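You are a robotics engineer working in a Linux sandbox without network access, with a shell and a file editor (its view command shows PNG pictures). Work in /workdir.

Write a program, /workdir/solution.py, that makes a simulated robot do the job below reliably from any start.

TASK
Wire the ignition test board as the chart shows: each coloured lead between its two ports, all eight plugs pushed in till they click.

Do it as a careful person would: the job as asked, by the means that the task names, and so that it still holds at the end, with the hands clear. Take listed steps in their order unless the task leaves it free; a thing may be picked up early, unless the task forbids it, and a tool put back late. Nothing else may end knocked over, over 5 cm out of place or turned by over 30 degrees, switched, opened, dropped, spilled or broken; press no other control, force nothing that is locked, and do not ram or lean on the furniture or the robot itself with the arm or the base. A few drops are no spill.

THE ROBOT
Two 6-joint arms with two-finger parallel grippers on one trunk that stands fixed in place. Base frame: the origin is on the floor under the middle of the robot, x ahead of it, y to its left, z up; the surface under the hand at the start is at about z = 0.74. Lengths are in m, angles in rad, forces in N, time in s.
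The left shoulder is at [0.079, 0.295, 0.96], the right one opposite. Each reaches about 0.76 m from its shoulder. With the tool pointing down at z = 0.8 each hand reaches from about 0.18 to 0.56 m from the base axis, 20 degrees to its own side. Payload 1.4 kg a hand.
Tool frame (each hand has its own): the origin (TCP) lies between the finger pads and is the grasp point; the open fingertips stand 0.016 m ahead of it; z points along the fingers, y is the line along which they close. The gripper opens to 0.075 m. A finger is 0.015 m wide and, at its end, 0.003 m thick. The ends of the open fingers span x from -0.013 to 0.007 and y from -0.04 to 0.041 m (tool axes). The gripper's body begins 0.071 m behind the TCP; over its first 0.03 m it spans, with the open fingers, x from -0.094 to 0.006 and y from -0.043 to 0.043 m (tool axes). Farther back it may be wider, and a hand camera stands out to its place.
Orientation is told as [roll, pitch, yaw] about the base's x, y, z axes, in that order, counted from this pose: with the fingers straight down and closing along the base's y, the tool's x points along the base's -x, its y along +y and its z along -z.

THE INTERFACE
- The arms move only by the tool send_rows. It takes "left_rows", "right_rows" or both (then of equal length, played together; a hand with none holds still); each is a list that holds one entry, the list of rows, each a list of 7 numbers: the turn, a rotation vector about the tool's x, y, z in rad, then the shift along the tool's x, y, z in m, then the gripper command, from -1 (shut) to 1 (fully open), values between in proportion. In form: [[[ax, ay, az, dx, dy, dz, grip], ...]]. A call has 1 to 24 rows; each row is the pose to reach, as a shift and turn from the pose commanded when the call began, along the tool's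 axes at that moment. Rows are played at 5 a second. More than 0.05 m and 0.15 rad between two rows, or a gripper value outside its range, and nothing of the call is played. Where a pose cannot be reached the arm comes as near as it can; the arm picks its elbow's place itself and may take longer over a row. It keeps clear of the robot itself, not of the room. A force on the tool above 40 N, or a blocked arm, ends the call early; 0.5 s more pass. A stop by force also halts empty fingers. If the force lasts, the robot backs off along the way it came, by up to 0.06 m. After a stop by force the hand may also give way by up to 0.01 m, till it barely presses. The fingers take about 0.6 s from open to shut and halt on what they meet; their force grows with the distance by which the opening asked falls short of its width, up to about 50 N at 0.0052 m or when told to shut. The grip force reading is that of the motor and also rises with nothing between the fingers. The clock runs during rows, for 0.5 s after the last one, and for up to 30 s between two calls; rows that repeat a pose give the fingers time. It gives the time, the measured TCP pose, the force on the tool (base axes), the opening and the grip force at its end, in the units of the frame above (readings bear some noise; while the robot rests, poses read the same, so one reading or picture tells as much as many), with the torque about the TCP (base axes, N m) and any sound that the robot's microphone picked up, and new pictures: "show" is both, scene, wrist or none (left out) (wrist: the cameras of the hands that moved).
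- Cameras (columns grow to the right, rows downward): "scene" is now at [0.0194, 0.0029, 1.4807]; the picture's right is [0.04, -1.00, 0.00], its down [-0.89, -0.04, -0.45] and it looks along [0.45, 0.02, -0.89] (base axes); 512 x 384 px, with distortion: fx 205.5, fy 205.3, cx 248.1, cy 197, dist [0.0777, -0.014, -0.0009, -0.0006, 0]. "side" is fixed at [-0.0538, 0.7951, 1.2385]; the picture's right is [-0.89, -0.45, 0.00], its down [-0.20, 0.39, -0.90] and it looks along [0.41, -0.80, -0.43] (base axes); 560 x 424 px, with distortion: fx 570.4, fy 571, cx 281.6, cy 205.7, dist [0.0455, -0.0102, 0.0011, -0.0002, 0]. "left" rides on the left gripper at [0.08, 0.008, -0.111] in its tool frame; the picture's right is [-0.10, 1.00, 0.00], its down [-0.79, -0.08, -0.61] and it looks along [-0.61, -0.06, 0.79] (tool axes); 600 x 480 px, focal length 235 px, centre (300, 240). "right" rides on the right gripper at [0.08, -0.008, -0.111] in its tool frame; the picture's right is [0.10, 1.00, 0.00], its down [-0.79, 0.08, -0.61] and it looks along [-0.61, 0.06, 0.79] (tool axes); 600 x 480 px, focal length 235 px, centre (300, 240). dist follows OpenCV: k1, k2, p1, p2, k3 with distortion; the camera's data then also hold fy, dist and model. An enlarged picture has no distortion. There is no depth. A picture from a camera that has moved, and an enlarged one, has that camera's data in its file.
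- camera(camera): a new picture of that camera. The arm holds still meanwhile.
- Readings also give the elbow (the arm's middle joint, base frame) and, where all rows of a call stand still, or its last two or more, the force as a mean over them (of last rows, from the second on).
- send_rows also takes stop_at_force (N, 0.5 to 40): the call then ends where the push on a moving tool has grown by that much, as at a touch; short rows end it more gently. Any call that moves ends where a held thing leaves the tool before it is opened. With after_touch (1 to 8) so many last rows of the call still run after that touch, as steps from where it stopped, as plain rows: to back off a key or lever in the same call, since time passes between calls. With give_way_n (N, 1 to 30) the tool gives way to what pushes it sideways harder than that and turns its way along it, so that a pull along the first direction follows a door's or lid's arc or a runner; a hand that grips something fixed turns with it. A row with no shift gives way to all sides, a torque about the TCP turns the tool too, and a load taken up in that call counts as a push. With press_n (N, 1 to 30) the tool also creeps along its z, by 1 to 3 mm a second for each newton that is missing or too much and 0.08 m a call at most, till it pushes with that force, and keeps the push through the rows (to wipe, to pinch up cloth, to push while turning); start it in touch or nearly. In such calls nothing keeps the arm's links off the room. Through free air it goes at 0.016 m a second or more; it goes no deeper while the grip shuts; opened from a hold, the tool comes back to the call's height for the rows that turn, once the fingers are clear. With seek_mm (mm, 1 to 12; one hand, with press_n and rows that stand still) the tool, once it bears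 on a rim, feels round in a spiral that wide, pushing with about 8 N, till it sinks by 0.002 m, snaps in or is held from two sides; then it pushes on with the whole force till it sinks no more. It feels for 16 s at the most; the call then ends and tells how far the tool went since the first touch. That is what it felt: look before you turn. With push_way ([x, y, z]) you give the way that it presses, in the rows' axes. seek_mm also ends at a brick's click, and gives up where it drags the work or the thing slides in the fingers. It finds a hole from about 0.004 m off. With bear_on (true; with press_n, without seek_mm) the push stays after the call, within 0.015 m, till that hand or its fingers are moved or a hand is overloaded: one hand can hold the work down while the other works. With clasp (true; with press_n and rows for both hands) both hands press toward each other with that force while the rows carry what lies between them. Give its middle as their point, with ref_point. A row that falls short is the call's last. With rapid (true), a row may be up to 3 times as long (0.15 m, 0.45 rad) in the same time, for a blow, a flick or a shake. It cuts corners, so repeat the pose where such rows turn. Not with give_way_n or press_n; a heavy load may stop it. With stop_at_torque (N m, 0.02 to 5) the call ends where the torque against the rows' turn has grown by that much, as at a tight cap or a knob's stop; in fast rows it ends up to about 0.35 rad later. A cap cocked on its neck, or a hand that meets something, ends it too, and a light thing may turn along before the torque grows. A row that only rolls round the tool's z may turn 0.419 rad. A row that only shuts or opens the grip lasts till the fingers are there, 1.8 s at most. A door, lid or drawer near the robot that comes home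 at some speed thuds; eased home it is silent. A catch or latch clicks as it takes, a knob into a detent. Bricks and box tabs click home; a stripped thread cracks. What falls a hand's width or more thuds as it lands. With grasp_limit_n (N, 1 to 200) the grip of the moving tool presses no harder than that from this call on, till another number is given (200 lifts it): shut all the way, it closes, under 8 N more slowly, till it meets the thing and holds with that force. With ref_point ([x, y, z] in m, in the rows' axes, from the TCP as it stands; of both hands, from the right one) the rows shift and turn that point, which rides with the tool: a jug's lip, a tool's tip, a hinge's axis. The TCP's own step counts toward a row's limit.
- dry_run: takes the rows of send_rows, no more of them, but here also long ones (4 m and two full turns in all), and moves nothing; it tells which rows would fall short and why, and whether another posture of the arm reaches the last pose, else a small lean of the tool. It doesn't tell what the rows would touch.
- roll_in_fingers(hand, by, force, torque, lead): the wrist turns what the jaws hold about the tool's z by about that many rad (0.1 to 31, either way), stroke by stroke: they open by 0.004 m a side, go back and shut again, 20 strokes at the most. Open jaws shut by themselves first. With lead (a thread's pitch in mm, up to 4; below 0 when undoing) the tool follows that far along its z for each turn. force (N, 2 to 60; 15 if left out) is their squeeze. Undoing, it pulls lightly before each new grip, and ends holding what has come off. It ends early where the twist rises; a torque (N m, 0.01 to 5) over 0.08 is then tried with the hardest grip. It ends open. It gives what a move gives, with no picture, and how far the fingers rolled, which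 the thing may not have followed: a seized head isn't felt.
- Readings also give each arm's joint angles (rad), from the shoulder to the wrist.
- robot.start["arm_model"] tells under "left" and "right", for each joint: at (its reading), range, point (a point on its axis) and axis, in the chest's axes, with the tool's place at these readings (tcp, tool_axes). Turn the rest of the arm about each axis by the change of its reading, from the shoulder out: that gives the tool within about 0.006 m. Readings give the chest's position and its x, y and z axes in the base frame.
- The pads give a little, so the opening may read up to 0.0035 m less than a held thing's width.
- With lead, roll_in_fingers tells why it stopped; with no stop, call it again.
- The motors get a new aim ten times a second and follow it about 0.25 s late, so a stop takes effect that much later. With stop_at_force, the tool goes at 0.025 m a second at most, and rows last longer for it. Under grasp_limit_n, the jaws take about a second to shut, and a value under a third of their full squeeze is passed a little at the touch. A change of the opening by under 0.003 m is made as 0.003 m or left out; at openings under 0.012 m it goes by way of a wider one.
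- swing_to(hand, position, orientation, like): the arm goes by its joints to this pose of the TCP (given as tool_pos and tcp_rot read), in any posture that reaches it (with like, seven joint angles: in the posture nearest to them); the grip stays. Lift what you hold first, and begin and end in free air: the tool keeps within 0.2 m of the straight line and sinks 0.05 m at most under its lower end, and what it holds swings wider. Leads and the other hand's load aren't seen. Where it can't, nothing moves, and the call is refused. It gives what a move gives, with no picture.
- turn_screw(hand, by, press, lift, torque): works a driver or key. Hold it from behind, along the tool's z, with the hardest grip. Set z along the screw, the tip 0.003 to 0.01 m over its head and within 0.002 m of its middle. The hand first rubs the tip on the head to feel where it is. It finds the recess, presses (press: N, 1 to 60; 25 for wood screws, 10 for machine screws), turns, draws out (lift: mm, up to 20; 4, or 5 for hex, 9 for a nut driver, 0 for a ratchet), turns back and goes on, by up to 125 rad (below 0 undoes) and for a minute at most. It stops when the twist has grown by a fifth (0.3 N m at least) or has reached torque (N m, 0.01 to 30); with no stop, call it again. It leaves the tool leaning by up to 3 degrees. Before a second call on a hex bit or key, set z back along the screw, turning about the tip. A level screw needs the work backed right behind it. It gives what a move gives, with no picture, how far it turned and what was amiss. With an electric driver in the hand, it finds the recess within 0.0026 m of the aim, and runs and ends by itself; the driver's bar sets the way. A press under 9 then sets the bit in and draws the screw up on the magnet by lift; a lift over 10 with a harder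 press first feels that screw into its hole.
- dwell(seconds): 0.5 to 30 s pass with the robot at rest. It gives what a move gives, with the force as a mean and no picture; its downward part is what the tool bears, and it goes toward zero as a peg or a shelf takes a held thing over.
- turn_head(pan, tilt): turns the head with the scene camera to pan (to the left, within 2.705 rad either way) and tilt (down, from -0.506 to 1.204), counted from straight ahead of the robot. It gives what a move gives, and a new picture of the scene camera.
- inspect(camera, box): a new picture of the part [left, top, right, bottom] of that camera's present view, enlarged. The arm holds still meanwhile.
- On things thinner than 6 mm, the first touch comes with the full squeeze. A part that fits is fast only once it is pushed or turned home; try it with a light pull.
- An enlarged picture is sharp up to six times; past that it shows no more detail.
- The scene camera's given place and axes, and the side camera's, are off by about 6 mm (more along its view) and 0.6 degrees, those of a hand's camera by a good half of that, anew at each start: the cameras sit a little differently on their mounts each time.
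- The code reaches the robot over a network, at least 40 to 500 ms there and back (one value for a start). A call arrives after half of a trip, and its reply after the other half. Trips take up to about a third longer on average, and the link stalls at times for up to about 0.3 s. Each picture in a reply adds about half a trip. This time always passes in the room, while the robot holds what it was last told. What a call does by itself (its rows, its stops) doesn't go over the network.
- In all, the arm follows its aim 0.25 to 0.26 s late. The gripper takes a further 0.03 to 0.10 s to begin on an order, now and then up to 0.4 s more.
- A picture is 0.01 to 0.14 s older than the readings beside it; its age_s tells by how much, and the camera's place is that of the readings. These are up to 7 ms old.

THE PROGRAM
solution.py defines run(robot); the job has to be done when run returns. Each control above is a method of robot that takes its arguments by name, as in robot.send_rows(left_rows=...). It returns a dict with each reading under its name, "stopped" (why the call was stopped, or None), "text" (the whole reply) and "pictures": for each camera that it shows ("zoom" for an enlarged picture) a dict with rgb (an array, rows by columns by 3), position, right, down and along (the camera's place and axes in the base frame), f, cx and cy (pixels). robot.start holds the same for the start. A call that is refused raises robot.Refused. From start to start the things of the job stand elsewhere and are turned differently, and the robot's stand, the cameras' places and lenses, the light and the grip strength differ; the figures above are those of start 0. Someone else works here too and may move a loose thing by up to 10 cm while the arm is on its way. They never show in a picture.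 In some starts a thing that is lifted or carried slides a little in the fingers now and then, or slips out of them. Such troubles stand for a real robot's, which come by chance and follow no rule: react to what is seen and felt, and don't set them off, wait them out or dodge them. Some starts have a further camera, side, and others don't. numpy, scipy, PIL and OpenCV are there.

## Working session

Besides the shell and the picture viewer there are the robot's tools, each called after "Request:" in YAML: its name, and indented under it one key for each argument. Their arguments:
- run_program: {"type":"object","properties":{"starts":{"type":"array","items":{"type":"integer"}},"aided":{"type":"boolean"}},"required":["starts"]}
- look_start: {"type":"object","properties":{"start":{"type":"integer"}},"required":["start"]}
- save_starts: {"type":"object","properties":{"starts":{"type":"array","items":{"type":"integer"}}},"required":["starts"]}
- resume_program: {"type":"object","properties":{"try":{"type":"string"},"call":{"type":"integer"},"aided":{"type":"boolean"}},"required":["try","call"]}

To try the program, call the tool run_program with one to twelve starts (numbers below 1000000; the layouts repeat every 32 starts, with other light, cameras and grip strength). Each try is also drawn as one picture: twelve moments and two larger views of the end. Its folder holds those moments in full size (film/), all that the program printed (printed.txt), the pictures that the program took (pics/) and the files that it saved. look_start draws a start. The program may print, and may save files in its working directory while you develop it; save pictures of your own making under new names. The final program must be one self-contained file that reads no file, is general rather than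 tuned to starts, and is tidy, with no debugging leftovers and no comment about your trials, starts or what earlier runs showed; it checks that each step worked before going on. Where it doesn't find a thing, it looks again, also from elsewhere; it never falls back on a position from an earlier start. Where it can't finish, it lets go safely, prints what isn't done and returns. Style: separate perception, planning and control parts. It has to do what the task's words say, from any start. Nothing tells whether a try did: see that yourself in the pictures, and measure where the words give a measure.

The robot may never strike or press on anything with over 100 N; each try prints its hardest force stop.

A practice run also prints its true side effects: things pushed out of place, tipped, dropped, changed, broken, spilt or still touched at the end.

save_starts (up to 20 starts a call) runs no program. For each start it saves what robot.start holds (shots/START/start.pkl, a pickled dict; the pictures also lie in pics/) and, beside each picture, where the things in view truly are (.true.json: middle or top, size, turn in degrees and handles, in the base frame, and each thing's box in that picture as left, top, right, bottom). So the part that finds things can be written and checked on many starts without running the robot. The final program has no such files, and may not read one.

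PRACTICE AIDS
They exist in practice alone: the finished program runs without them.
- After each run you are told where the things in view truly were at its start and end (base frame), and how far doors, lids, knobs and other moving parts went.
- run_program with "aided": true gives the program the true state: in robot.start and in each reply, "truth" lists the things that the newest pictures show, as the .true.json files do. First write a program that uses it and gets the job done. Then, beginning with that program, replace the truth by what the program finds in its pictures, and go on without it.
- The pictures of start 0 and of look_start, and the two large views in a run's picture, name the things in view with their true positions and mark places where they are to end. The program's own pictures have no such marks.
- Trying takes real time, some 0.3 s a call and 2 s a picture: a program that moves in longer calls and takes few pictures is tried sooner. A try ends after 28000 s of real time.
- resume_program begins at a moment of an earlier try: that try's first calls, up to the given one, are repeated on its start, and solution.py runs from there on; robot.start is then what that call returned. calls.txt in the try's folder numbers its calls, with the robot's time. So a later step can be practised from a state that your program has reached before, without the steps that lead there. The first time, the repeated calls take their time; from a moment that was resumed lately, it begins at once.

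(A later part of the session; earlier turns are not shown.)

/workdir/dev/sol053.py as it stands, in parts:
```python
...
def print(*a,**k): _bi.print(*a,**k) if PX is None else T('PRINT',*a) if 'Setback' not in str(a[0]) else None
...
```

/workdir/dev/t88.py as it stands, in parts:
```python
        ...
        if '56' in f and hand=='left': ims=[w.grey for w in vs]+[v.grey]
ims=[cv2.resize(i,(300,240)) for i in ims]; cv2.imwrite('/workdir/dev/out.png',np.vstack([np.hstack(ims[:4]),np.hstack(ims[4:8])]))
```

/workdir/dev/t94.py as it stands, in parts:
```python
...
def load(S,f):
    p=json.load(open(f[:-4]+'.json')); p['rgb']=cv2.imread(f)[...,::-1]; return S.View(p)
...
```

Request:
run_program:
  starts: [354,355,356,357,358,359,360,361,362,363,364,365]
  aided: false

```text
start 354: the program ran to its end; ended at 424 s after 323 calls; force stops 0; side effects: none; picture: runs/055_start354/film.png
truly, at the start (base frame, m): red lead middle [0.363, 0.132, 0.742]; red bullet plug middle [0.39, 0.329, 0.746], turned -5.0 degrees; red bullet plug middle [0.336, -0.065, 0.746], turned 170.0 degrees; white lead middle [0.356, 0.012, 0.747]; white bullet plug middle [0.324, 0.167, 0.746], turned -170.0 degrees; white bullet plug middle [0.392, -0.143, 0.746], turned 19.0 degrees; yellow lead middle [0.407, 0.105, 0.744]; yellow bullet plug middle [0.427, 0.302, 0.746], turned 177.0 degrees; yellow bullet plug middle [0.347, -0.082, 0.746], turned -18.0 degrees; green lead middle [0.446, -0.021, 0.742]; green bullet plug middle [0.453, 0.138, 0.746], turned -1.0 degrees; green bullet plug middle [0.439, -0.18, 0.746], turned 9.0 degrees; thrust washer middle [0.382, 0.4, 0.748], turned 90.0 degrees; case dowel middle [0.44, 0.4, 0.754], turned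 90.0 degrees; thrust washer middle [0.382, 0.45, 0.748], turned 90.0 degrees; shift drum middle [0.5, 0.445, 0.791], turned 90.0 degrees
truly, at the end (base frame, m): red lead middle [0.544, 0.19, 0.885]; red bullet plug middle [0.533, 0.288, 0.786], turned -178.0 degrees; red bullet plug middle [0.533, 0.103, 0.786], turned -71.0 degrees; white lead middle [0.539, 0.172, 0.873]; white bullet plug middle [0.533, 0.212, 0.786], turned -68.0 degrees; white bullet plug middle [0.533, 0.141, 0.786], turned -110.0 degrees; yellow lead middle [0.549, -0.062, 0.883]; yellow bullet plug middle [0.533, 0.027, 0.786], turned -99.0 degrees; yellow bullet plug middle [0.533, -0.157, 0.786], turned -46.0 degrees; green lead middle [0.544, -0.034, 0.873]; green bullet plug middle [0.533, -0.011, 0.786], turned -98.0 degrees; green bullet plug middle [0.533, -0.08, 0.786], turned 15.0 degrees; shift drum middle [0.5, 0.445, 0.791], turned 90.0 degrees; thrust washer middle [0.382, 0.45, 0.748], turned 90.0 degrees; thrust washer middle [0.382, 0.4, 0.748], turned 90.0 degrees; case dowel middle [0.44, 0.45, 0.754], turned 90.0 degrees
All eight plugs have clicked into their ports.

start 355: the program ran to its end; ended at 482 s after 416 calls; force stops 0; side effects: none; picture: runs/055_start355/film.png
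truly, at the start (base frame, m): red lead middle [0.241, 0.077, 0.742]; red bullet plug middle [0.244, 0.276, 0.746], turned 7.0 degrees; red bullet plug middle [0.237, -0.122, 0.746], turned 178.0 degrees; white lead middle [0.284, -0.036, 0.742]; white bullet plug middle [0.279, 0.123, 0.746], turned -180.0 degrees; white bullet plug middle [0.289, -0.195, 0.746], turned 9.0 degrees; yellow lead middle [0.328, 0.003, 0.742]; yellow bullet plug middle [0.329, 0.202, 0.746], turned 177.0 degrees; yellow bullet plug middle [0.327, -0.196, 0.746], turned 161.0 degrees; green lead middle [0.36, 0.035, 0.742]; green bullet plug middle [0.366, 0.194, 0.746], turned -1.0 degrees; green bullet plug middle [0.354, -0.124, 0.746], turned 10.0 degrees; countershaft middle [0.45, 0.345, 0.795], turned 90.0 degrees; case dowel middle [0.34, 0.35, 0.754], turned 90.0 degrees; shift drum middle [0.4, 0.395, 0.791], turned 90.0 degrees; thrust washer middle [0.282, 0.35, 0.748], turned 90.0 degrees
truly, at the end (base frame, m): red lead middle [0.453, 0.139, 0.884]; red bullet plug middle [0.433, 0.238, 0.786], turned 141.0 degrees; red bullet plug middle [0.433, 0.053, 0.786], turned -8.0 degrees; white lead middle [0.449, 0.112, 0.87]; white bullet plug middle [0.433, 0.162, 0.786], turned 147.0 degrees; white bullet plug middle [0.433, 0.091, 0.786], turned -59.0 degrees; yellow lead middle [0.45, -0.106, 0.884]; yellow bullet plug middle [0.433, -0.023, 0.786], turned -170.0 degrees; yellow bullet plug middle [0.433, -0.207, 0.786], turned 40.0 degrees; green lead middle [0.441, -0.092, 0.875]; green bullet plug middle [0.433, -0.061, 0.786], turned -141.0 degrees; green bullet plug middle [0.433, -0.13, 0.786], turned 10.0 degrees; shift drum middle [0.4, 0.395, 0.791], turned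 90.0 degrees; blue work t-shirt middle [0.419, -0.407, 0.783], its own corners (two of the hem, then the upper outer ends) [[0.535, -0.441, 0.742], [0.465, -0.299, 0.742], [0.414, -0.329, 0.749], [0.443, -0.449, 0.741]], the middle of its top edge [0.351, -0.303, 0.745], 12% lying open; case dowel middle [0.34, 0.4, 0.754], turned 90.0 degrees; countershaft middle [0.45, 0.345, 0.795], turned 90.0 degrees
All eight plugs have clicked into their ports.

start 356: the program ran to its end; ended at 590 s after 388 calls; force stops 0; side effects: none; picture: runs/055_start356/film.png
truly, at the start (base frame, m): red lead middle [0.332, -0.077, 0.742]; red bullet plug middle [0.335, 0.122, 0.746], turned 8.0 degrees; red bullet plug middle [0.329, -0.276, 0.746], turned 178.0 degrees; white lead middle [0.389, 0.016, 0.742]; white bullet plug middle [0.371, 0.174, 0.746], turned -175.0 degrees; white bullet plug middle [0.405, -0.142, 0.746], turned 180.0 degrees; yellow lead middle [0.424, -0.015, 0.742]; yellow bullet plug middle [0.445, 0.183, 0.746], turned 169.0 degrees; yellow bullet plug middle [0.401, -0.213, 0.746], turned 170.0 degrees; green lead middle [0.447, -0.048, 0.742]; green bullet plug middle [0.452, 0.111, 0.746], turned 0.0 degrees; green bullet plug middle [0.442, -0.207, 0.746], turned 13.0 degrees; thrust washer middle [0.382, 0.3, 0.748], turned 90.0 degrees; case dowel middle [0.44, 0.3, 0.754], turned 90.0 degrees; thrust washer middle [0.382, 0.35, 0.748], turned 90.0 degrees; case dowel middle [0.44, 0.35, 0.754], turned 90.0 degrees
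truly, at the end (base frame, m): red lead middle [0.548, 0.089, 0.885]; red bullet plug middle [0.533, 0.188, 0.786], turned 179.0 degrees; red bullet plug middle [0.533, 0.003, 0.786], turned -80.0 degrees; white lead middle [0.54, 0.071, 0.875]; white bullet plug middle [0.533, 0.112, 0.786], turned 175.0 degrees; white bullet plug middle [0.533, 0.041, 0.786], turned -6.0 degrees; yellow lead middle [0.549, -0.156, 0.882]; yellow bullet plug middle [0.533, -0.073, 0.786], turned -101.0 degrees; yellow bullet plug middle [0.533, -0.257, 0.786], turned -1.0 degrees; green lead middle [0.543, -0.137, 0.874]; green bullet plug middle [0.533, -0.111, 0.786], turned -108.0 degrees; green bullet plug middle [0.533, -0.18, 0.786], turned 5.0 degrees; purple marked gear middle [0.37, 0.56, 0.748], turned 90.0 degrees; blue work t-shirt middle [0.518, -0.457, 0.783], its own corners (two of the hem, then the upper outer ends) [[0.635, -0.491, 0.742], [0.565, -0.35, 0.742], [0.514, -0.379, 0.749], [0.543, -0.499, 0.741]], the middle of its top edge [0.451, -0.353, 0.745], 12% lying open; thrust washer middle [0.382, 0.35, 0.748], turned 90.0 degrees; shift drum middle [0.5, 0.345, 0.791], turned 90.0 degrees
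All eight plugs have clicked into their ports.

start 357: the program ran to its end; ended at 608 s after 421 calls; force stops 0; side effects: none; picture: runs/055_start357/film.png
truly, at the start (base frame, m): red lead middle [0.294, 0.104, 0.742]; red bullet plug middle [0.3, 0.303, 0.746], turned 7.0 degrees; red bullet plug middle [0.288, -0.095, 0.746], turned 178.0 degrees; white lead middle [0.338, 0.021, 0.742]; white bullet plug middle [0.335, 0.18, 0.746], turned 180.0 degrees; white bullet plug middle [0.341, -0.138, 0.746], turned 9.0 degrees; yellow lead middle [0.377, 0.059, 0.742]; yellow bullet plug middle [0.377, 0.259, 0.746], turned 178.0 degrees; yellow bullet plug middle [0.378, -0.139, 0.746], turned 160.0 degrees; green lead middle [0.408, 0.111, 0.742]; green bullet plug middle [0.416, 0.269, 0.746], turned -1.0 degrees; green bullet plug middle [0.401, -0.048, 0.746], turned 9.0 degrees; thrust washer middle [0.332, 0.4, 0.748], turned 90.0 degrees; case dowel middle [0.39, 0.4, 0.754], turned 90.0 degrees; countershaft middle [0.5, 0.395, 0.795], turned 90.0 degrees; shift drum middle [0.45, 0.445, 0.791], turned 90.0 degrees
truly, at the end (base frame, m): red lead middle [0.487, 0.194, 0.886]; red bullet plug middle [0.483, 0.288, 0.786], turned 176.0 degrees; red bullet plug middle [0.483, 0.103, 0.786], turned -73.0 degrees; white lead middle [0.489, 0.17, 0.874]; white bullet plug middle [0.483, 0.212, 0.786], turned 180.0 degrees; white bullet plug middle [0.483, 0.141, 0.786], turned -24.0 degrees; yellow lead middle [0.509, -0.056, 0.877]; yellow bullet plug middle [0.483, 0.027, 0.786], turned -89.0 degrees; yellow bullet plug middle [0.483, -0.157, 0.786], turned -22.0 degrees; green lead middle [0.473, -0.033, 0.869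]; green bullet plug middle [0.483, -0.08, 0.786], turned -103.0 degrees; green bullet plug middle [0.483, -0.011, 0.786], turned -19.0 degrees; shift drum middle [0.45, 0.445, 0.791], turned 90.0 degrees; case dowel middle [0.39, 0.45, 0.754], turned 90.0 degrees; thrust washer middle [0.332, 0.45, 0.748], turned 90.0 degrees; case dowel middle [0.39, 0.4, 0.754], turned 90.0 degrees
All eight plugs have clicked into their ports.

start 358: the program ran to its end; ended at 651 s after 456 calls; force stops 0; side effects: none; picture: runs/055_start358/film.png
truly, at the start (base frame, m): red lead middle [0.324, 0.008, 0.742]; red bullet plug middle [0.343, 0.206, 0.746], turned 1.0 degrees; red bullet plug middle [0.306, -0.191, 0.746], turned 174.0 degrees; white lead middle [0.331, -0.097, 0.743]; white bullet plug middle [0.314, 0.059, 0.746], turned -172.0 degrees; white bullet plug middle [0.324, -0.256, 0.746], turned -4.0 degrees; yellow lead middle [0.371, -0.071, 0.742]; yellow bullet plug middle [0.348, 0.125, 0.746], turned 18.0 degrees; yellow bullet plug middle [0.36, -0.27, 0.746], turned 124.0 degrees; green lead middle [0.381, -0.027, 0.744]; green bullet plug middle [0.392, 0.132, 0.746], turned 173.0 degrees; green bullet plug middle [0.355, -0.182, 0.746], turned -9.0 degrees; thrust washer middle [0.332, 0.3, 0.748], turned 90.0 degrees; case dowel middle [0.39, 0.3, 0.754], turned 90.0 degrees; countershaft middle [0.5, 0.295, 0.795], turned 90.0 degrees; thrust washer middle [0.332, 0.35, 0.748], turned 90.0 degrees
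truly, at the end (base frame, m): red lead middle [0.493, 0.091, 0.886]; red bullet plug middle [0.483, 0.188, 0.786], turned 157.0 degrees; red bullet plug middle [0.483, 0.003, 0.786], turned -58.0 degrees; white lead middle [0.494, 0.067, 0.872]; white bullet plug middle [0.483, 0.112, 0.786], turned -162.0 degrees; white bullet plug middle [0.483, 0.041, 0.786], turned -84.0 degrees; yellow lead middle [0.511, -0.155, 0.876]; yellow bullet plug middle [0.483, -0.073, 0.786], turned -101.0 degrees; yellow bullet plug middle [0.483, -0.257, 0.786], turned 5.0 degrees; green lead middle [0.501, -0.174, 0.852]; green bullet plug middle [0.483, -0.18, 0.786], turned 177.0 degrees; green bullet plug middle [0.483, -0.111, 0.786], turned -36.0 degrees; blue work t-shirt middle [0.469, -0.457, 0.783], its own corners (two of the hem, then the upper outer ends) [[0.585, -0.491, 0.742], [0.515, -0.349, 0.742], [0.464, -0.379, 0.749], [0.493, -0.499, 0.741]], the middle of its top edge [0.401, -0.353, 0.745], 12% lying open; shift drum middle [0.45, 0.345, 0.791], turned 90.0 degrees; case dowel middle [0.39, 0.35, 0.754], turned 90.0 degrees; thrust washer middle [0.332, 0.35, 0.748], turned 90.0 degrees
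Setback: the plug did not click
All eight plugs have clicked into their ports.

start 359: the program ran to its end; ended at 494 s after 359 calls; force stops 0; side effects: none; picture: runs/055_start359/film.png
truly, at the start (base frame, m): red lead middle [0.276, 0.105, 0.742]; red bullet plug middle [0.278, 0.304, 0.746], turned 174.0 degrees; red bullet plug middle [0.274, -0.094, 0.746], turned 178.0 degrees; white lead middle [0.309, 0.061, 0.743]; white bullet plug middle [0.289, 0.219, 0.746], turned -173.0 degrees; white bullet plug middle [0.335, -0.096, 0.746], turned 10.0 degrees; yellow lead middle [0.359, 0.081, 0.742]; yellow bullet plug middle [0.337, 0.279, 0.746], turned -175.0 degrees; yellow bullet plug middle [0.369, -0.117, 0.746], turned 106.0 degrees; green lead middle [0.408, 0.009, 0.742]; green bullet plug middle [0.411, 0.168, 0.746], turned 0.0 degrees; green bullet plug middle [0.405, -0.149, 0.746], turned 11.0 degrees; thrust washer middle [0.332, 0.4, 0.748], turned 90.0 degrees; case dowel middle [0.39, 0.4, 0.754], turned 90.0 degrees; countershaft middle [0.5, 0.395, 0.795], turned 90.0 degrees; shift drum middle [0.45, 0.445, 0.791], turned 90.0 degrees
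truly, at the end (base frame, m): red lead middle [0.485, 0.192, 0.886]; red bullet plug middle [0.483, 0.288, 0.786], turned 174.0 degrees; red bullet plug middle [0.483, 0.103, 0.786], turned -97.0 degrees; white lead middle [0.488, 0.17, 0.873]; white bullet plug middle [0.483, 0.212, 0.786], turned -157.0 degrees; white bullet plug middle [0.483, 0.141, 0.786], turned -69.0 degrees; yellow lead middle [0.513, -0.053, 0.873]; yellow bullet plug middle [0.483, 0.027, 0.786], turned -92.0 degrees; yellow bullet plug middle [0.483, -0.157, 0.786], turned 8.0 degrees; green lead middle [0.489, -0.041, 0.875]; green bullet plug middle [0.483, -0.011, 0.786], turned -92.0 degrees; green bullet plug middle [0.483, -0.08, 0.786], turned 14.0 degrees; shift drum middle [0.45, 0.445, 0.791], turned 90.0 degrees; case dowel middle [0.39, 0.45, 0.754], turned 90.0 degrees; thrust washer middle [0.332, 0.45, 0.748], turned 90.0 degrees; countershaft middle [0.5, 0.395, 0.795], turned 90.0 degrees
All eight plugs have clicked into their ports.

start 360: the program ran to its end; ended at 616 s after 546 calls; force stops 0; side effects: none; picture: runs/055_start360/film.png
truly, at the start (base frame, m): red lead middle [0.238, 0.089, 0.743]; red bullet plug middle [0.272, 0.285, 0.746], turned 169.0 degrees; red bullet plug middle [0.226, -0.108, 0.746], turned 5.0 degrees; white lead middle [0.242, 0.067, 0.746]; white bullet plug middle [0.22, 0.223, 0.746], turned -167.0 degrees; white bullet plug middle [0.24, -0.091, 0.746], turned -3.0 degrees; yellow lead middle [0.283, 0.042, 0.742]; yellow bullet plug middle [0.291, 0.241, 0.746], turned 172.0 degrees; yellow bullet plug middle [0.274, -0.156, 0.746], turned 172.0 degrees; green lead middle [0.334, 0.022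, 0.742]; green bullet plug middle [0.338, 0.181, 0.746], turned 0.0 degrees; green bullet plug middle [0.331, -0.137, 0.746], turned 10.0 degrees; countershaft middle [0.45, 0.395, 0.795], turned 90.0 degrees; case dowel middle [0.34, 0.4, 0.754], turned 90.0 degrees; shift drum middle [0.4, 0.445, 0.791], turned 90.0 degrees; thrust washer middle [0.282, 0.4, 0.748], turned 90.0 degrees
truly, at the end (base frame, m): red lead middle [0.463, 0.19, 0.879]; red bullet plug middle [0.433, 0.288, 0.786], turned -172.0 degrees; red bullet plug middle [0.433, 0.103, 0.786], turned -64.0 degrees; white lead middle [0.443, 0.166, 0.871]; white bullet plug middle [0.433, 0.212, 0.786], turned -58.0 degrees; white bullet plug middle [0.433, 0.141, 0.786], turned -162.0 degrees; yellow lead middle [0.431, -0.043, 0.879]; yellow bullet plug middle [0.433, 0.027, 0.786], turned -156.0 degrees; yellow bullet plug middle [0.433, -0.157, 0.786], turned 34.0 degrees; green lead middle [0.42, -0.042, 0.87]; green bullet plug middle [0.433, -0.011, 0.786], turned -129.0 degrees; green bullet plug middle [0.433, -0.08, 0.786], turned 31.0 degrees; shift drum middle [0.4, 0.445, 0.791], turned 90.0 degrees; countershaft middle [0.45, 0.395, 0.795], turned 90.0 degrees; case dowel middle [0.34, 0.45, 0.754], turned 90.0 degrees; main shaft middle [0.5, 0.445, 0.803], turned 90.0 degrees
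Setback: the pin did not find its hole
Setback: lost sight of the yellow plug
All eight plugs have clicked into their ports.

start 361: the program ran to its end; ended at 629 s after 482 calls; force stops 0; side effects: none; picture: runs/055_start361/film.png
truly, at the start (base frame, m): red lead middle [0.336, 0.005, 0.742]; red bullet plug middle [0.326, 0.204, 0.746], turned 11.0 degrees; red bullet plug middle [0.345, -0.193, 0.746], turned -178.0 degrees; white lead middle [0.384, 0.009, 0.744]; white bullet plug middle [0.383, 0.167, 0.746], turned 171.0 degrees; white bullet plug middle [0.423, -0.143, 0.746], turned 27.0 degrees; yellow lead middle [0.398, -0.081, 0.742]; yellow bullet plug middle [0.421, 0.116, 0.746], turned 7.0 degrees; yellow bullet plug middle [0.387, -0.279, 0.746], turned 5.0 degrees; green lead middle [0.452, -0.043, 0.742]; green bullet plug middle [0.456, 0.117, 0.746], turned 0.0 degrees; green bullet plug middle [0.45, -0.201, 0.746], turned 13.0 degrees; thrust washer middle [0.382, 0.3, 0.748], turned 90.0 degrees; case dowel middle [0.44, 0.3, 0.754], turned 90.0 degrees; thrust washer middle [0.382, 0.35, 0.748], turned 90.0 degrees; countershaft middle [0.55, 0.295, 0.795], turned 90.0 degrees
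truly, at the end (base frame, m): red lead middle [0.546, 0.09, 0.885]; red bullet plug middle [0.533, 0.188, 0.786], turned -180.0 degrees; red bullet plug middle [0.533, 0.003, 0.786], turned -80.0 degrees; white lead middle [0.542, 0.069, 0.873]; white bullet plug middle [0.533, 0.112, 0.786], turned -157.0 degrees; white bullet plug middle [0.533, 0.041, 0.786], turned -91.0 degrees; yellow lead middle [0.551, -0.157, 0.882]; yellow bullet plug middle [0.533, -0.073, 0.786], turned -101.0 degrees; yellow bullet plug middle [0.533, -0.257, 0.786], turned -1.0 degrees; green lead middle [0.546, -0.137, 0.873]; green bullet plug middle [0.533, -0.111, 0.786], turned -110.0 degrees; green bullet plug middle [0.533, -0.18, 0.786], turned -1.0 degrees; blue work t-shirt middle [0.519, -0.457, 0.783], its own corners (two of the hem, then the upper outer ends) [[0.635, -0.491, 0.742], [0.565, -0.349, 0.742], [0.514, -0.379, 0.749], [0.543, -0.499, 0.741]], the middle of its top edge [0.451, -0.353, 0.745], 12% lying open; purple marked gear middle [0.37, 0.56, 0.748], turned 90.0 degrees; thrust washer middle [0.382, 0.35, 0.748], turned 90.0 degrees; shift drum middle [0.5, 0.345, 0.791], turned 90.0 degrees
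All eight plugs have clicked into their ports.

start 362: the program ran to its end; ended at 522 s after 396 calls; force stops 0; side effects: none; picture: runs/055_start362/film.png
truly, at the start (base frame, m): red lead middle [0.284, -0.019, 0.742]; red bullet plug middle [0.284, 0.18, 0.746], turned 8.0 degrees; red bullet plug middle [0.283, -0.218, 0.746], turned 179.0 degrees; white lead middle [0.326, -0.029, 0.742]; white bullet plug middle [0.339, 0.129, 0.746], turned 174.0 degrees; white bullet plug middle [0.313, -0.188, 0.746], turned 3.0 degrees; yellow lead middle [0.364, -0.031, 0.742]; yellow bullet plug middle [0.37, 0.168, 0.746], turned 176.0 degrees; yellow bullet plug middle [0.358, -0.229, 0.746], turned 159.0 degrees; green lead middle [0.404, -0.01, 0.742]; green bullet plug middle [0.402, 0.149, 0.746], turned 2.0 degrees; green bullet plug middle [0.406, -0.169, 0.746], turned 12.0 degrees; thrust washer middle [0.332, 0.35, 0.748], turned 90.0 degrees; case dowel middle [0.39, 0.35, 0.754], turned 90.0 degrees; countershaft middle [0.5, 0.345, 0.795], turned 90.0 degrees; thrust washer middle [0.332, 0.4, 0.748], turned 90.0 degrees
truly, at the end (base frame, m): red lead middle [0.492, 0.138, 0.885]; red bullet plug middle [0.483, 0.053, 0.786], turned -97.0 degrees; white lead middle [0.492, 0.116, 0.873]; white bullet plug middle [0.483, 0.162, 0.786], turned 176.0 degrees; white bullet plug middle [0.483, 0.091, 0.786], turned -64.0 degrees; yellow lead middle [0.509, -0.105, 0.877]; yellow bullet plug middle [0.483, -0.023, 0.786], turned -101.0 degrees; yellow bullet plug middle [0.483, -0.207, 0.786], turned -3.0 degrees; green lead middle [0.496, -0.092, 0.874]; green bullet plug middle [0.483, -0.061, 0.786], turned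 -176.0 degrees; green bullet plug middle [0.483, -0.13, 0.786], turned 23.0 degrees; shift drum middle [0.45, 0.395, 0.791], turned 90.0 degrees; blue work t-shirt middle [0.468, -0.407, 0.783], its own corners (two of the hem, then the upper outer ends) [[0.585, -0.441, 0.742], [0.515, -0.3, 0.742], [0.464, -0.329, 0.749], [0.493, -0.449, 0.741]], the middle of its top edge [0.401, -0.303, 0.745], 12% lying open; case dowel middle [0.39, 0.4, 0.754], turned 90.0 degrees; thrust washer middle [0.332, 0.4, 0.748], turned 90.0 degrees; case dowel middle [0.39, 0.35, 0.754], turned 90.0 degrees
Setback: the plug sits badly in the hand
All eight plugs have clicked into their ports.

start 363: the program ran to its end; ended at 517 s after 408 calls; force stops 0; side effects: none; picture: runs/055_start363/film.png
truly, at the start (base frame, m): red lead middle [0.285, 0.042, 0.742]; red bullet plug middle [0.296, 0.241, 0.746], turned 5.0 degrees; red bullet plug middle [0.274, -0.157, 0.746], turned 176.0 degrees; white lead middle [0.343, 0.102, 0.742]; white bullet plug middle [0.343, 0.261, 0.746], turned 178.0 degrees; white bullet plug middle [0.344, -0.057, 0.746], turned 9.0 degrees; yellow lead middle [0.384, 0.021, 0.742]; yellow bullet plug middle [0.375, 0.217, 0.746], turned 175.0 degrees; yellow bullet plug middle [0.427, -0.172, 0.746], turned -171.0 degrees; green lead middle [0.396, 0.018, 0.746]; green bullet plug middle [0.416, 0.176, 0.746], turned 176.0 degrees; green bullet plug middle [0.351, -0.134, 0.746], turned -18.0 degrees; blue work t-shirt middle [0.469, -0.357, 0.783], its own corners (two of the hem, then the upper outer ends) [[0.585, -0.391, 0.742], [0.515, -0.249, 0.742], [0.464, -0.279, 0.749], [0.493, -0.399, 0.741]], the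 middle of its top edge [0.401, -0.253, 0.745], 12% lying open; thrust washer middle [0.332, 0.4, 0.748], turned 90.0 degrees; case dowel middle [0.39, 0.4, 0.754], turned 90.0 degrees; countershaft middle [0.5, 0.395, 0.795], turned 90.0 degrees
truly, at the end (base frame, m): red lead middle [0.492, 0.187, 0.885]; red bullet plug middle [0.483, 0.288, 0.786], turned 176.0 degrees; red bullet plug middle [0.483, 0.103, 0.786], turned -122.0 degrees; white lead middle [0.489, 0.169, 0.873]; white bullet plug middle [0.483, 0.212, 0.786], turned 176.0 degrees; white bullet plug middle [0.483, 0.141, 0.786], turned -66.0 degrees; yellow lead middle [0.499, -0.048, 0.879]; yellow bullet plug middle [0.483, 0.027, 0.786], turned -90.0 degrees; yellow bullet plug middle [0.483, -0.157, 0.786], turned 12.0 degrees; green lead middle [0.498, -0.047, 0.873]; green bullet plug middle [0.483, -0.011, 0.786], turned -103.0 degrees; green bullet plug middle [0.483, -0.08, 0.786], turned -55.0 degrees; shift drum middle [0.45, 0.445, 0.791], turned 90.0 degrees; case dowel middle [0.39, 0.45, 0.754], turned 90.0 degrees; thrust washer middle [0.332, 0.45, 0.748], turned 90.0 degrees; case dowel middle [0.39, 0.4, 0.754], turned 90.0 degrees
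All eight plugs have clicked into their ports.

start 364: the program ran to its end; ended at 638 s after 482 calls; force stops 0; side effects: none; picture: runs/055_start364/film.png
truly, at the start (base frame, m): red lead middle [0.363, 0.132, 0.742]; red bullet plug middle [0.374, 0.331, 0.746], turned -2.0 degrees; red bullet plug middle [0.353, -0.067, 0.746], turned 177.0 degrees; white lead middle [0.378, 0.114, 0.744]; white bullet plug middle [0.306, 0.253, 0.746], turned -145.0 degrees; white bullet plug middle [0.415, -0.04, 0.746], turned 10.0 degrees; yellow lead middle [0.423, 0.032, 0.742]; yellow bullet plug middle [0.424, 0.231, 0.746], turned 176.0 degrees; yellow bullet plug middle [0.423, -0.167, 0.746], turned 176.0 degrees; green lead middle [0.46, 0.032, 0.742]; green bullet plug middle [0.464, 0.191, 0.746], turned 0.0 degrees; green bullet plug middle [0.455, -0.127, 0.746], turned 10.0 degrees; thrust washer middle [0.382, 0.4, 0.748], turned 90.0 degrees; case dowel middle [0.44, 0.4, 0.754], turned 90.0 degrees; blue work t-shirt middle [0.518, -0.357, 0.783], its own corners (two of the hem, then the upper outer ends) [[0.635, -0.391, 0.742], [0.565, -0.25, 0.742], [0.514, -0.279, 0.749], [0.543, -0.399, 0.741]], the middle of its top edge [0.451, -0.253, 0.745], 12% lying open; countershaft middle [0.55, 0.395, 0.795], turned 90.0 degrees
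truly, at the end (base frame, m): red lead middle [0.546, 0.189, 0.885]; red bullet plug middle [0.533, 0.288, 0.786], turned -177.0 degrees; red bullet plug middle [0.533, 0.103, 0.786], turned -65.0 degrees; white lead middle [0.545, 0.166, 0.871]; white bullet plug middle [0.533, 0.212, 0.786], turned -157.0 degrees; white bullet plug middle [0.533, 0.141, 0.786], turned -65.0 degrees; yellow lead middle [0.548, -0.057, 0.883]; yellow bullet plug middle [0.533, 0.027, 0.786], turned -103.0 degrees; yellow bullet plug middle [0.533, -0.157, 0.786], turned 9.0 degrees; green lead middle [0.544, -0.036, 0.874]; green bullet plug middle [0.533, -0.011, 0.786], turned -123.0 degrees; green bullet plug middle [0.533, -0.08, 0.786], turned 26.0 degrees; thrust washer middle [0.382, 0.45, 0.748], turned 90.0 degrees; shift drum middle [0.5, 0.445, 0.791], turned 90.0 degrees; thrust washer middle [0.382, 0.4, 0.748], turned 90.0 degrees; case dowel middle [0.44, 0.45, 0.754], turned 90.0 degrees
All eight plugs have clicked into their ports.

start 365: the program ran to its end; ended at 469 s after 359 calls; force stops 0; side effects: none; picture: runs/055_start365/film.png
truly, at the start (base frame, m): red lead middle [0.34, -0.015, 0.742]; red bullet plug middle [0.341, 0.184, 0.746], turned 8.0 degrees; red bullet plug middle [0.338, -0.214, 0.746], turned 179.0 degrees; white lead middle [0.379, 0.072, 0.742]; white bullet plug middle [0.383, 0.231, 0.746], turned 177.0 degrees; white bullet plug middle [0.376, -0.087, 0.746], turned 5.0 degrees; yellow lead middle [0.399, 0.014, 0.742]; yellow bullet plug middle [0.424, 0.212, 0.746], turned 171.0 degrees; yellow bullet plug middle [0.375, -0.183, 0.746], turned 155.0 degrees; green lead middle [0.459, 0.025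, 0.742]; green bullet plug middle [0.46, 0.184, 0.746], turned 1.0 degrees; green bullet plug middle [0.459, -0.134, 0.746], turned 11.0 degrees; thrust washer middle [0.382, 0.35, 0.748], turned 90.0 degrees; case dowel middle [0.44, 0.35, 0.754], turned 90.0 degrees; thrust washer middle [0.382, 0.4, 0.748], turned 90.0 degrees; countershaft middle [0.55, 0.345, 0.795], turned 90.0 degrees
truly, at the end (base frame, m): red lead middle [0.548, 0.14, 0.885]; red bullet plug middle [0.533, 0.238, 0.786], turned 175.0 degrees; red bullet plug middle [0.533, 0.053, 0.786], turned -76.0 degrees; white lead middle [0.542, 0.116, 0.873]; white bullet plug middle [0.533, 0.162, 0.786], turned 178.0 degrees; white bullet plug middle [0.533, 0.091, 0.786], turned -39.0 degrees; yellow lead middle [0.549, -0.107, 0.883]; yellow bullet plug middle [0.533, -0.023, 0.786], turned -100.0 degrees; yellow bullet plug middle [0.533, -0.207, 0.786], turned 3.0 degrees; green lead middle [0.544, -0.091, 0.875]; green bullet plug middle [0.533, -0.061, 0.786], turned -144.0 degrees; green bullet plug middle [0.533, -0.13, 0.786], turned 10.0 degrees; shift drum middle [0.5, 0.395, 0.791], turned 90.0 degrees; thrust washer middle [0.382, 0.4, 0.748], turned 90.0 degrees; case dowel middle [0.44, 0.4, 0.754], turned 90.0 degrees; thrust washer middle [0.382, 0.35, 0.748], turned 90.0 degrees
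All eight plugs have clicked into their ports.
```

```bash
cd /workdir; python3 - <<'E'
import glob,cv2,numpy as np
rows=[]
ims=[]
for s in range(354,366):
    f=sorted(glob.glob(f'runs/055_start{s}/pics/*_zoom.png'),key=lambda p:int(p.split('/')[-1].split('_')[0]))[-2:]
    pair=[cv2.imread(x) for x in f]
    pair=[cv2.resize(p[:int(p.shape[0]*0.45)],(400,135),interpolation=cv2.INTER_AREA) for p in pair]
    i=np.hstack(pair); cv2.putText(i,str(s),(3,128),0,.6,(0,255,255),2); ims.append(i)
cv2.imwrite('dev/out.png',np.vstack([np.hstack(ims[k:k+2]) for k in range(0,12,2)]))
E
for s in 358 360 362; do echo $s; cat runs/055_start$s/printed.txt; ls runs/055_start$s; done
```

```text
358
Setback: the plug did not click
All eight plugs have clicked into their ports.
calls.txt
film
film.png
pics
printed.txt
solution.py
360
Setback: the pin did not find its hole
Setback: lost sight of the yellow plug
All eight plugs have clicked into their ports.
calls.txt
film
film.png
pics
printed.txt
solution.py
362
Setback: the plug sits badly in the hand
All eight plugs have clicked into their ports.
calls.txt
film
film.png
pics
printed.txt
solution.py
```

View /workdir/dev/out.png

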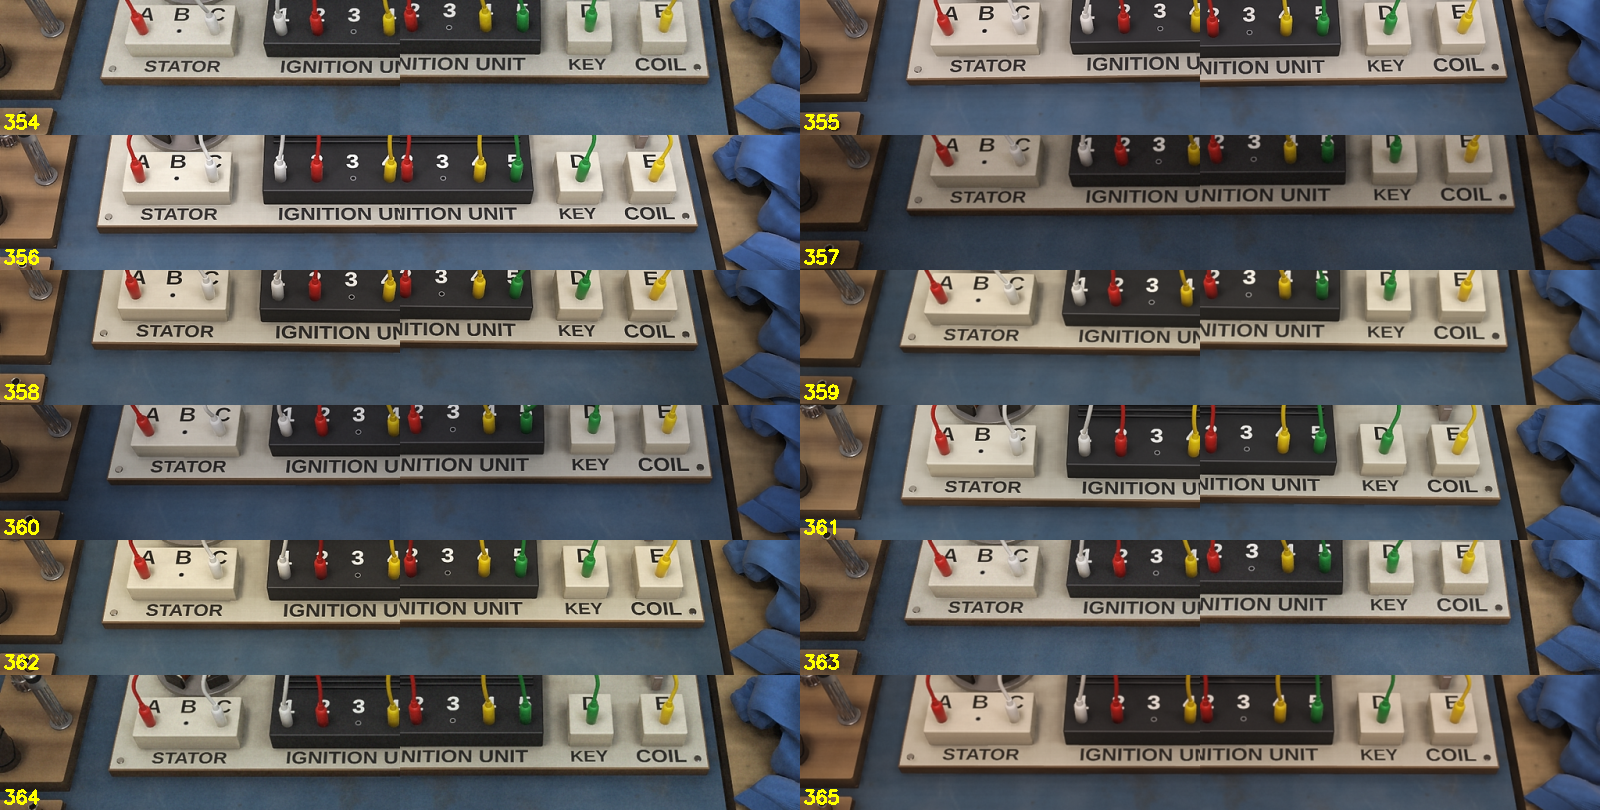

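```bash
cd /workdir; python3 - <<'E'
import glob,json
for s in (358,360,362):
    fs=sorted(glob.glob(f'runs/055_start{s}/pics/*.json'),key=lambda p:int(p.split('/')[-1].split('_')[0]))
    seg=[];out=[]
    for f in fs:
        j=json.load(open(f)); n=f.split('/')[-1][:-5]
        head=j['position'][2]>1.3
        if head:
            if seg: out.append(seg); seg=[]
        else: seg.append((n,j['position']))
    print(s)
    for g in out: print('  ',g[0][0],g[-1][0],len(g),[round(v,2) for v in g[-1][1]])
E
```

```text
358
   000_left 000_left 1 [0.23, 0.14, 1.07]
   000_right 010_zoom 5 [0.22, -0.51, 1.03]
   019_right 103_right 37 [0.37, -0.18, 0.94]
   113_left 161_left 25 [0.35, -0.05, 0.8]
   169_right 231_right 34 [0.35, -0.2, 0.76]
   239_right 276_right 18 [0.34, -0.27, 0.79]
   283_right 296_right 7 [0.27, 0.04, 0.9]
   305_right 338_right 17 [0.35, -0.12, 0.8]
   345_left 380_left 18 [0.34, 0.12, 0.79]
   387_left 422_left 18 [0.35, 0.08, 0.79]
   430_left 459_left 15 [0.34, 0.2, 0.79]
   467_left 495_left 15 [0.34, 0.04, 0.79]
360
   000_left 000_left 1 [0.24, 0.24, 1.14]
   000_right 009_zoom 5 [0.21, -0.51, 1.03]
   018_right 052_right 15 [0.31, -0.16, 0.8]
   061_right 077_right 8 [0.23, 0.18, 0.92]
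   088_right 148_right 31 [0.29, -0.06, 0.81]
   156_left 196_left 18 [0.32, 0.31, 0.8]
   204_left 236_left 15 [0.32, 0.23, 0.8]
   244_right 288_right 21 [0.31, -0.24, 0.81]
   296_left 308_left 7 [0.28, 0.2, 0.9]
   317_right 422_right 58 [0.22, 0.12, 0.94]
   431_right 441_zoom 7 [0.2, 0.09, 0.92]
   446_left 486_left 21 [0.3, 0.09, 0.8]
   494_left 544_left 20 [0.29, 0.33, 0.81]
   551_left 582_left 17 [0.28, 0.1, 0.79]
362
   000_left 000_left 1 [0.23, 0.14, 1.07]
   000_right 010_zoom 5 [0.21, -0.51, 1.03]
   019_left 074_left 26 [0.34, 0.18, 0.78]
   083_left 114_left 15 [0.35, 0.14, 0.79]
   122_right 149_right 12 [0.33, -0.18, 0.92]
   159_right 189_right 16 [0.33, -0.13, 0.8]
   197_right 228_right 16 [0.34, -0.09, 0.79]
   237_right 266_right 15 [0.33, -0.21, 0.81]
   274_right 289_right 8 [0.25, 0.11, 0.91]
   298_right 330_right 17 [0.33, -0.05, 0.81]
   338_left 370_left 17 [0.34, 0.25, 0.79]
   377_left 390_left 7 [0.26, -0.07, 0.9]
   399_left 430_left 16 [0.35, 0.1, 0.77]
```

```bash
cd /workdir; python3 - <<'E'
import glob,cv2,numpy as np
def pics(s,a,b,kind,n):
    fs=sorted(glob.glob(f'runs/055_start{s}/pics/*_{kind}.png'),key=lambda p:int(p.split('/')[-1].split('_')[0]))
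    fs=[f for f in fs if a<=int(f.split('/')[-1].split('_')[0])<=b]
    idx=np.unique(np.linspace(0,len(fs)-1,n).round().astype(int))
    out=[]
    for k in idx:
        i=cv2.resize(cv2.imread(fs[k]),(200,160),interpolation=cv2.INTER_AREA); cv2.putText(i,f'{s} '+fs[k].split('/')[-1][:-4],(3,12),0,.4,(0,255,255),1); out.append(i)
    while len(out)<n: out.append(out[0]*0)
    return out
ims=pics(358,19,110,'zoom',16)+pics(360,317,443,'zoom',24)+pics(362,122,156,'zoom',8)
cv2.imwrite('dev/out.png',np.vstack([np.hstack(ims[k:k+8]) for k in range(0,len(ims),8)]))
E
```

```text
(no output)
```

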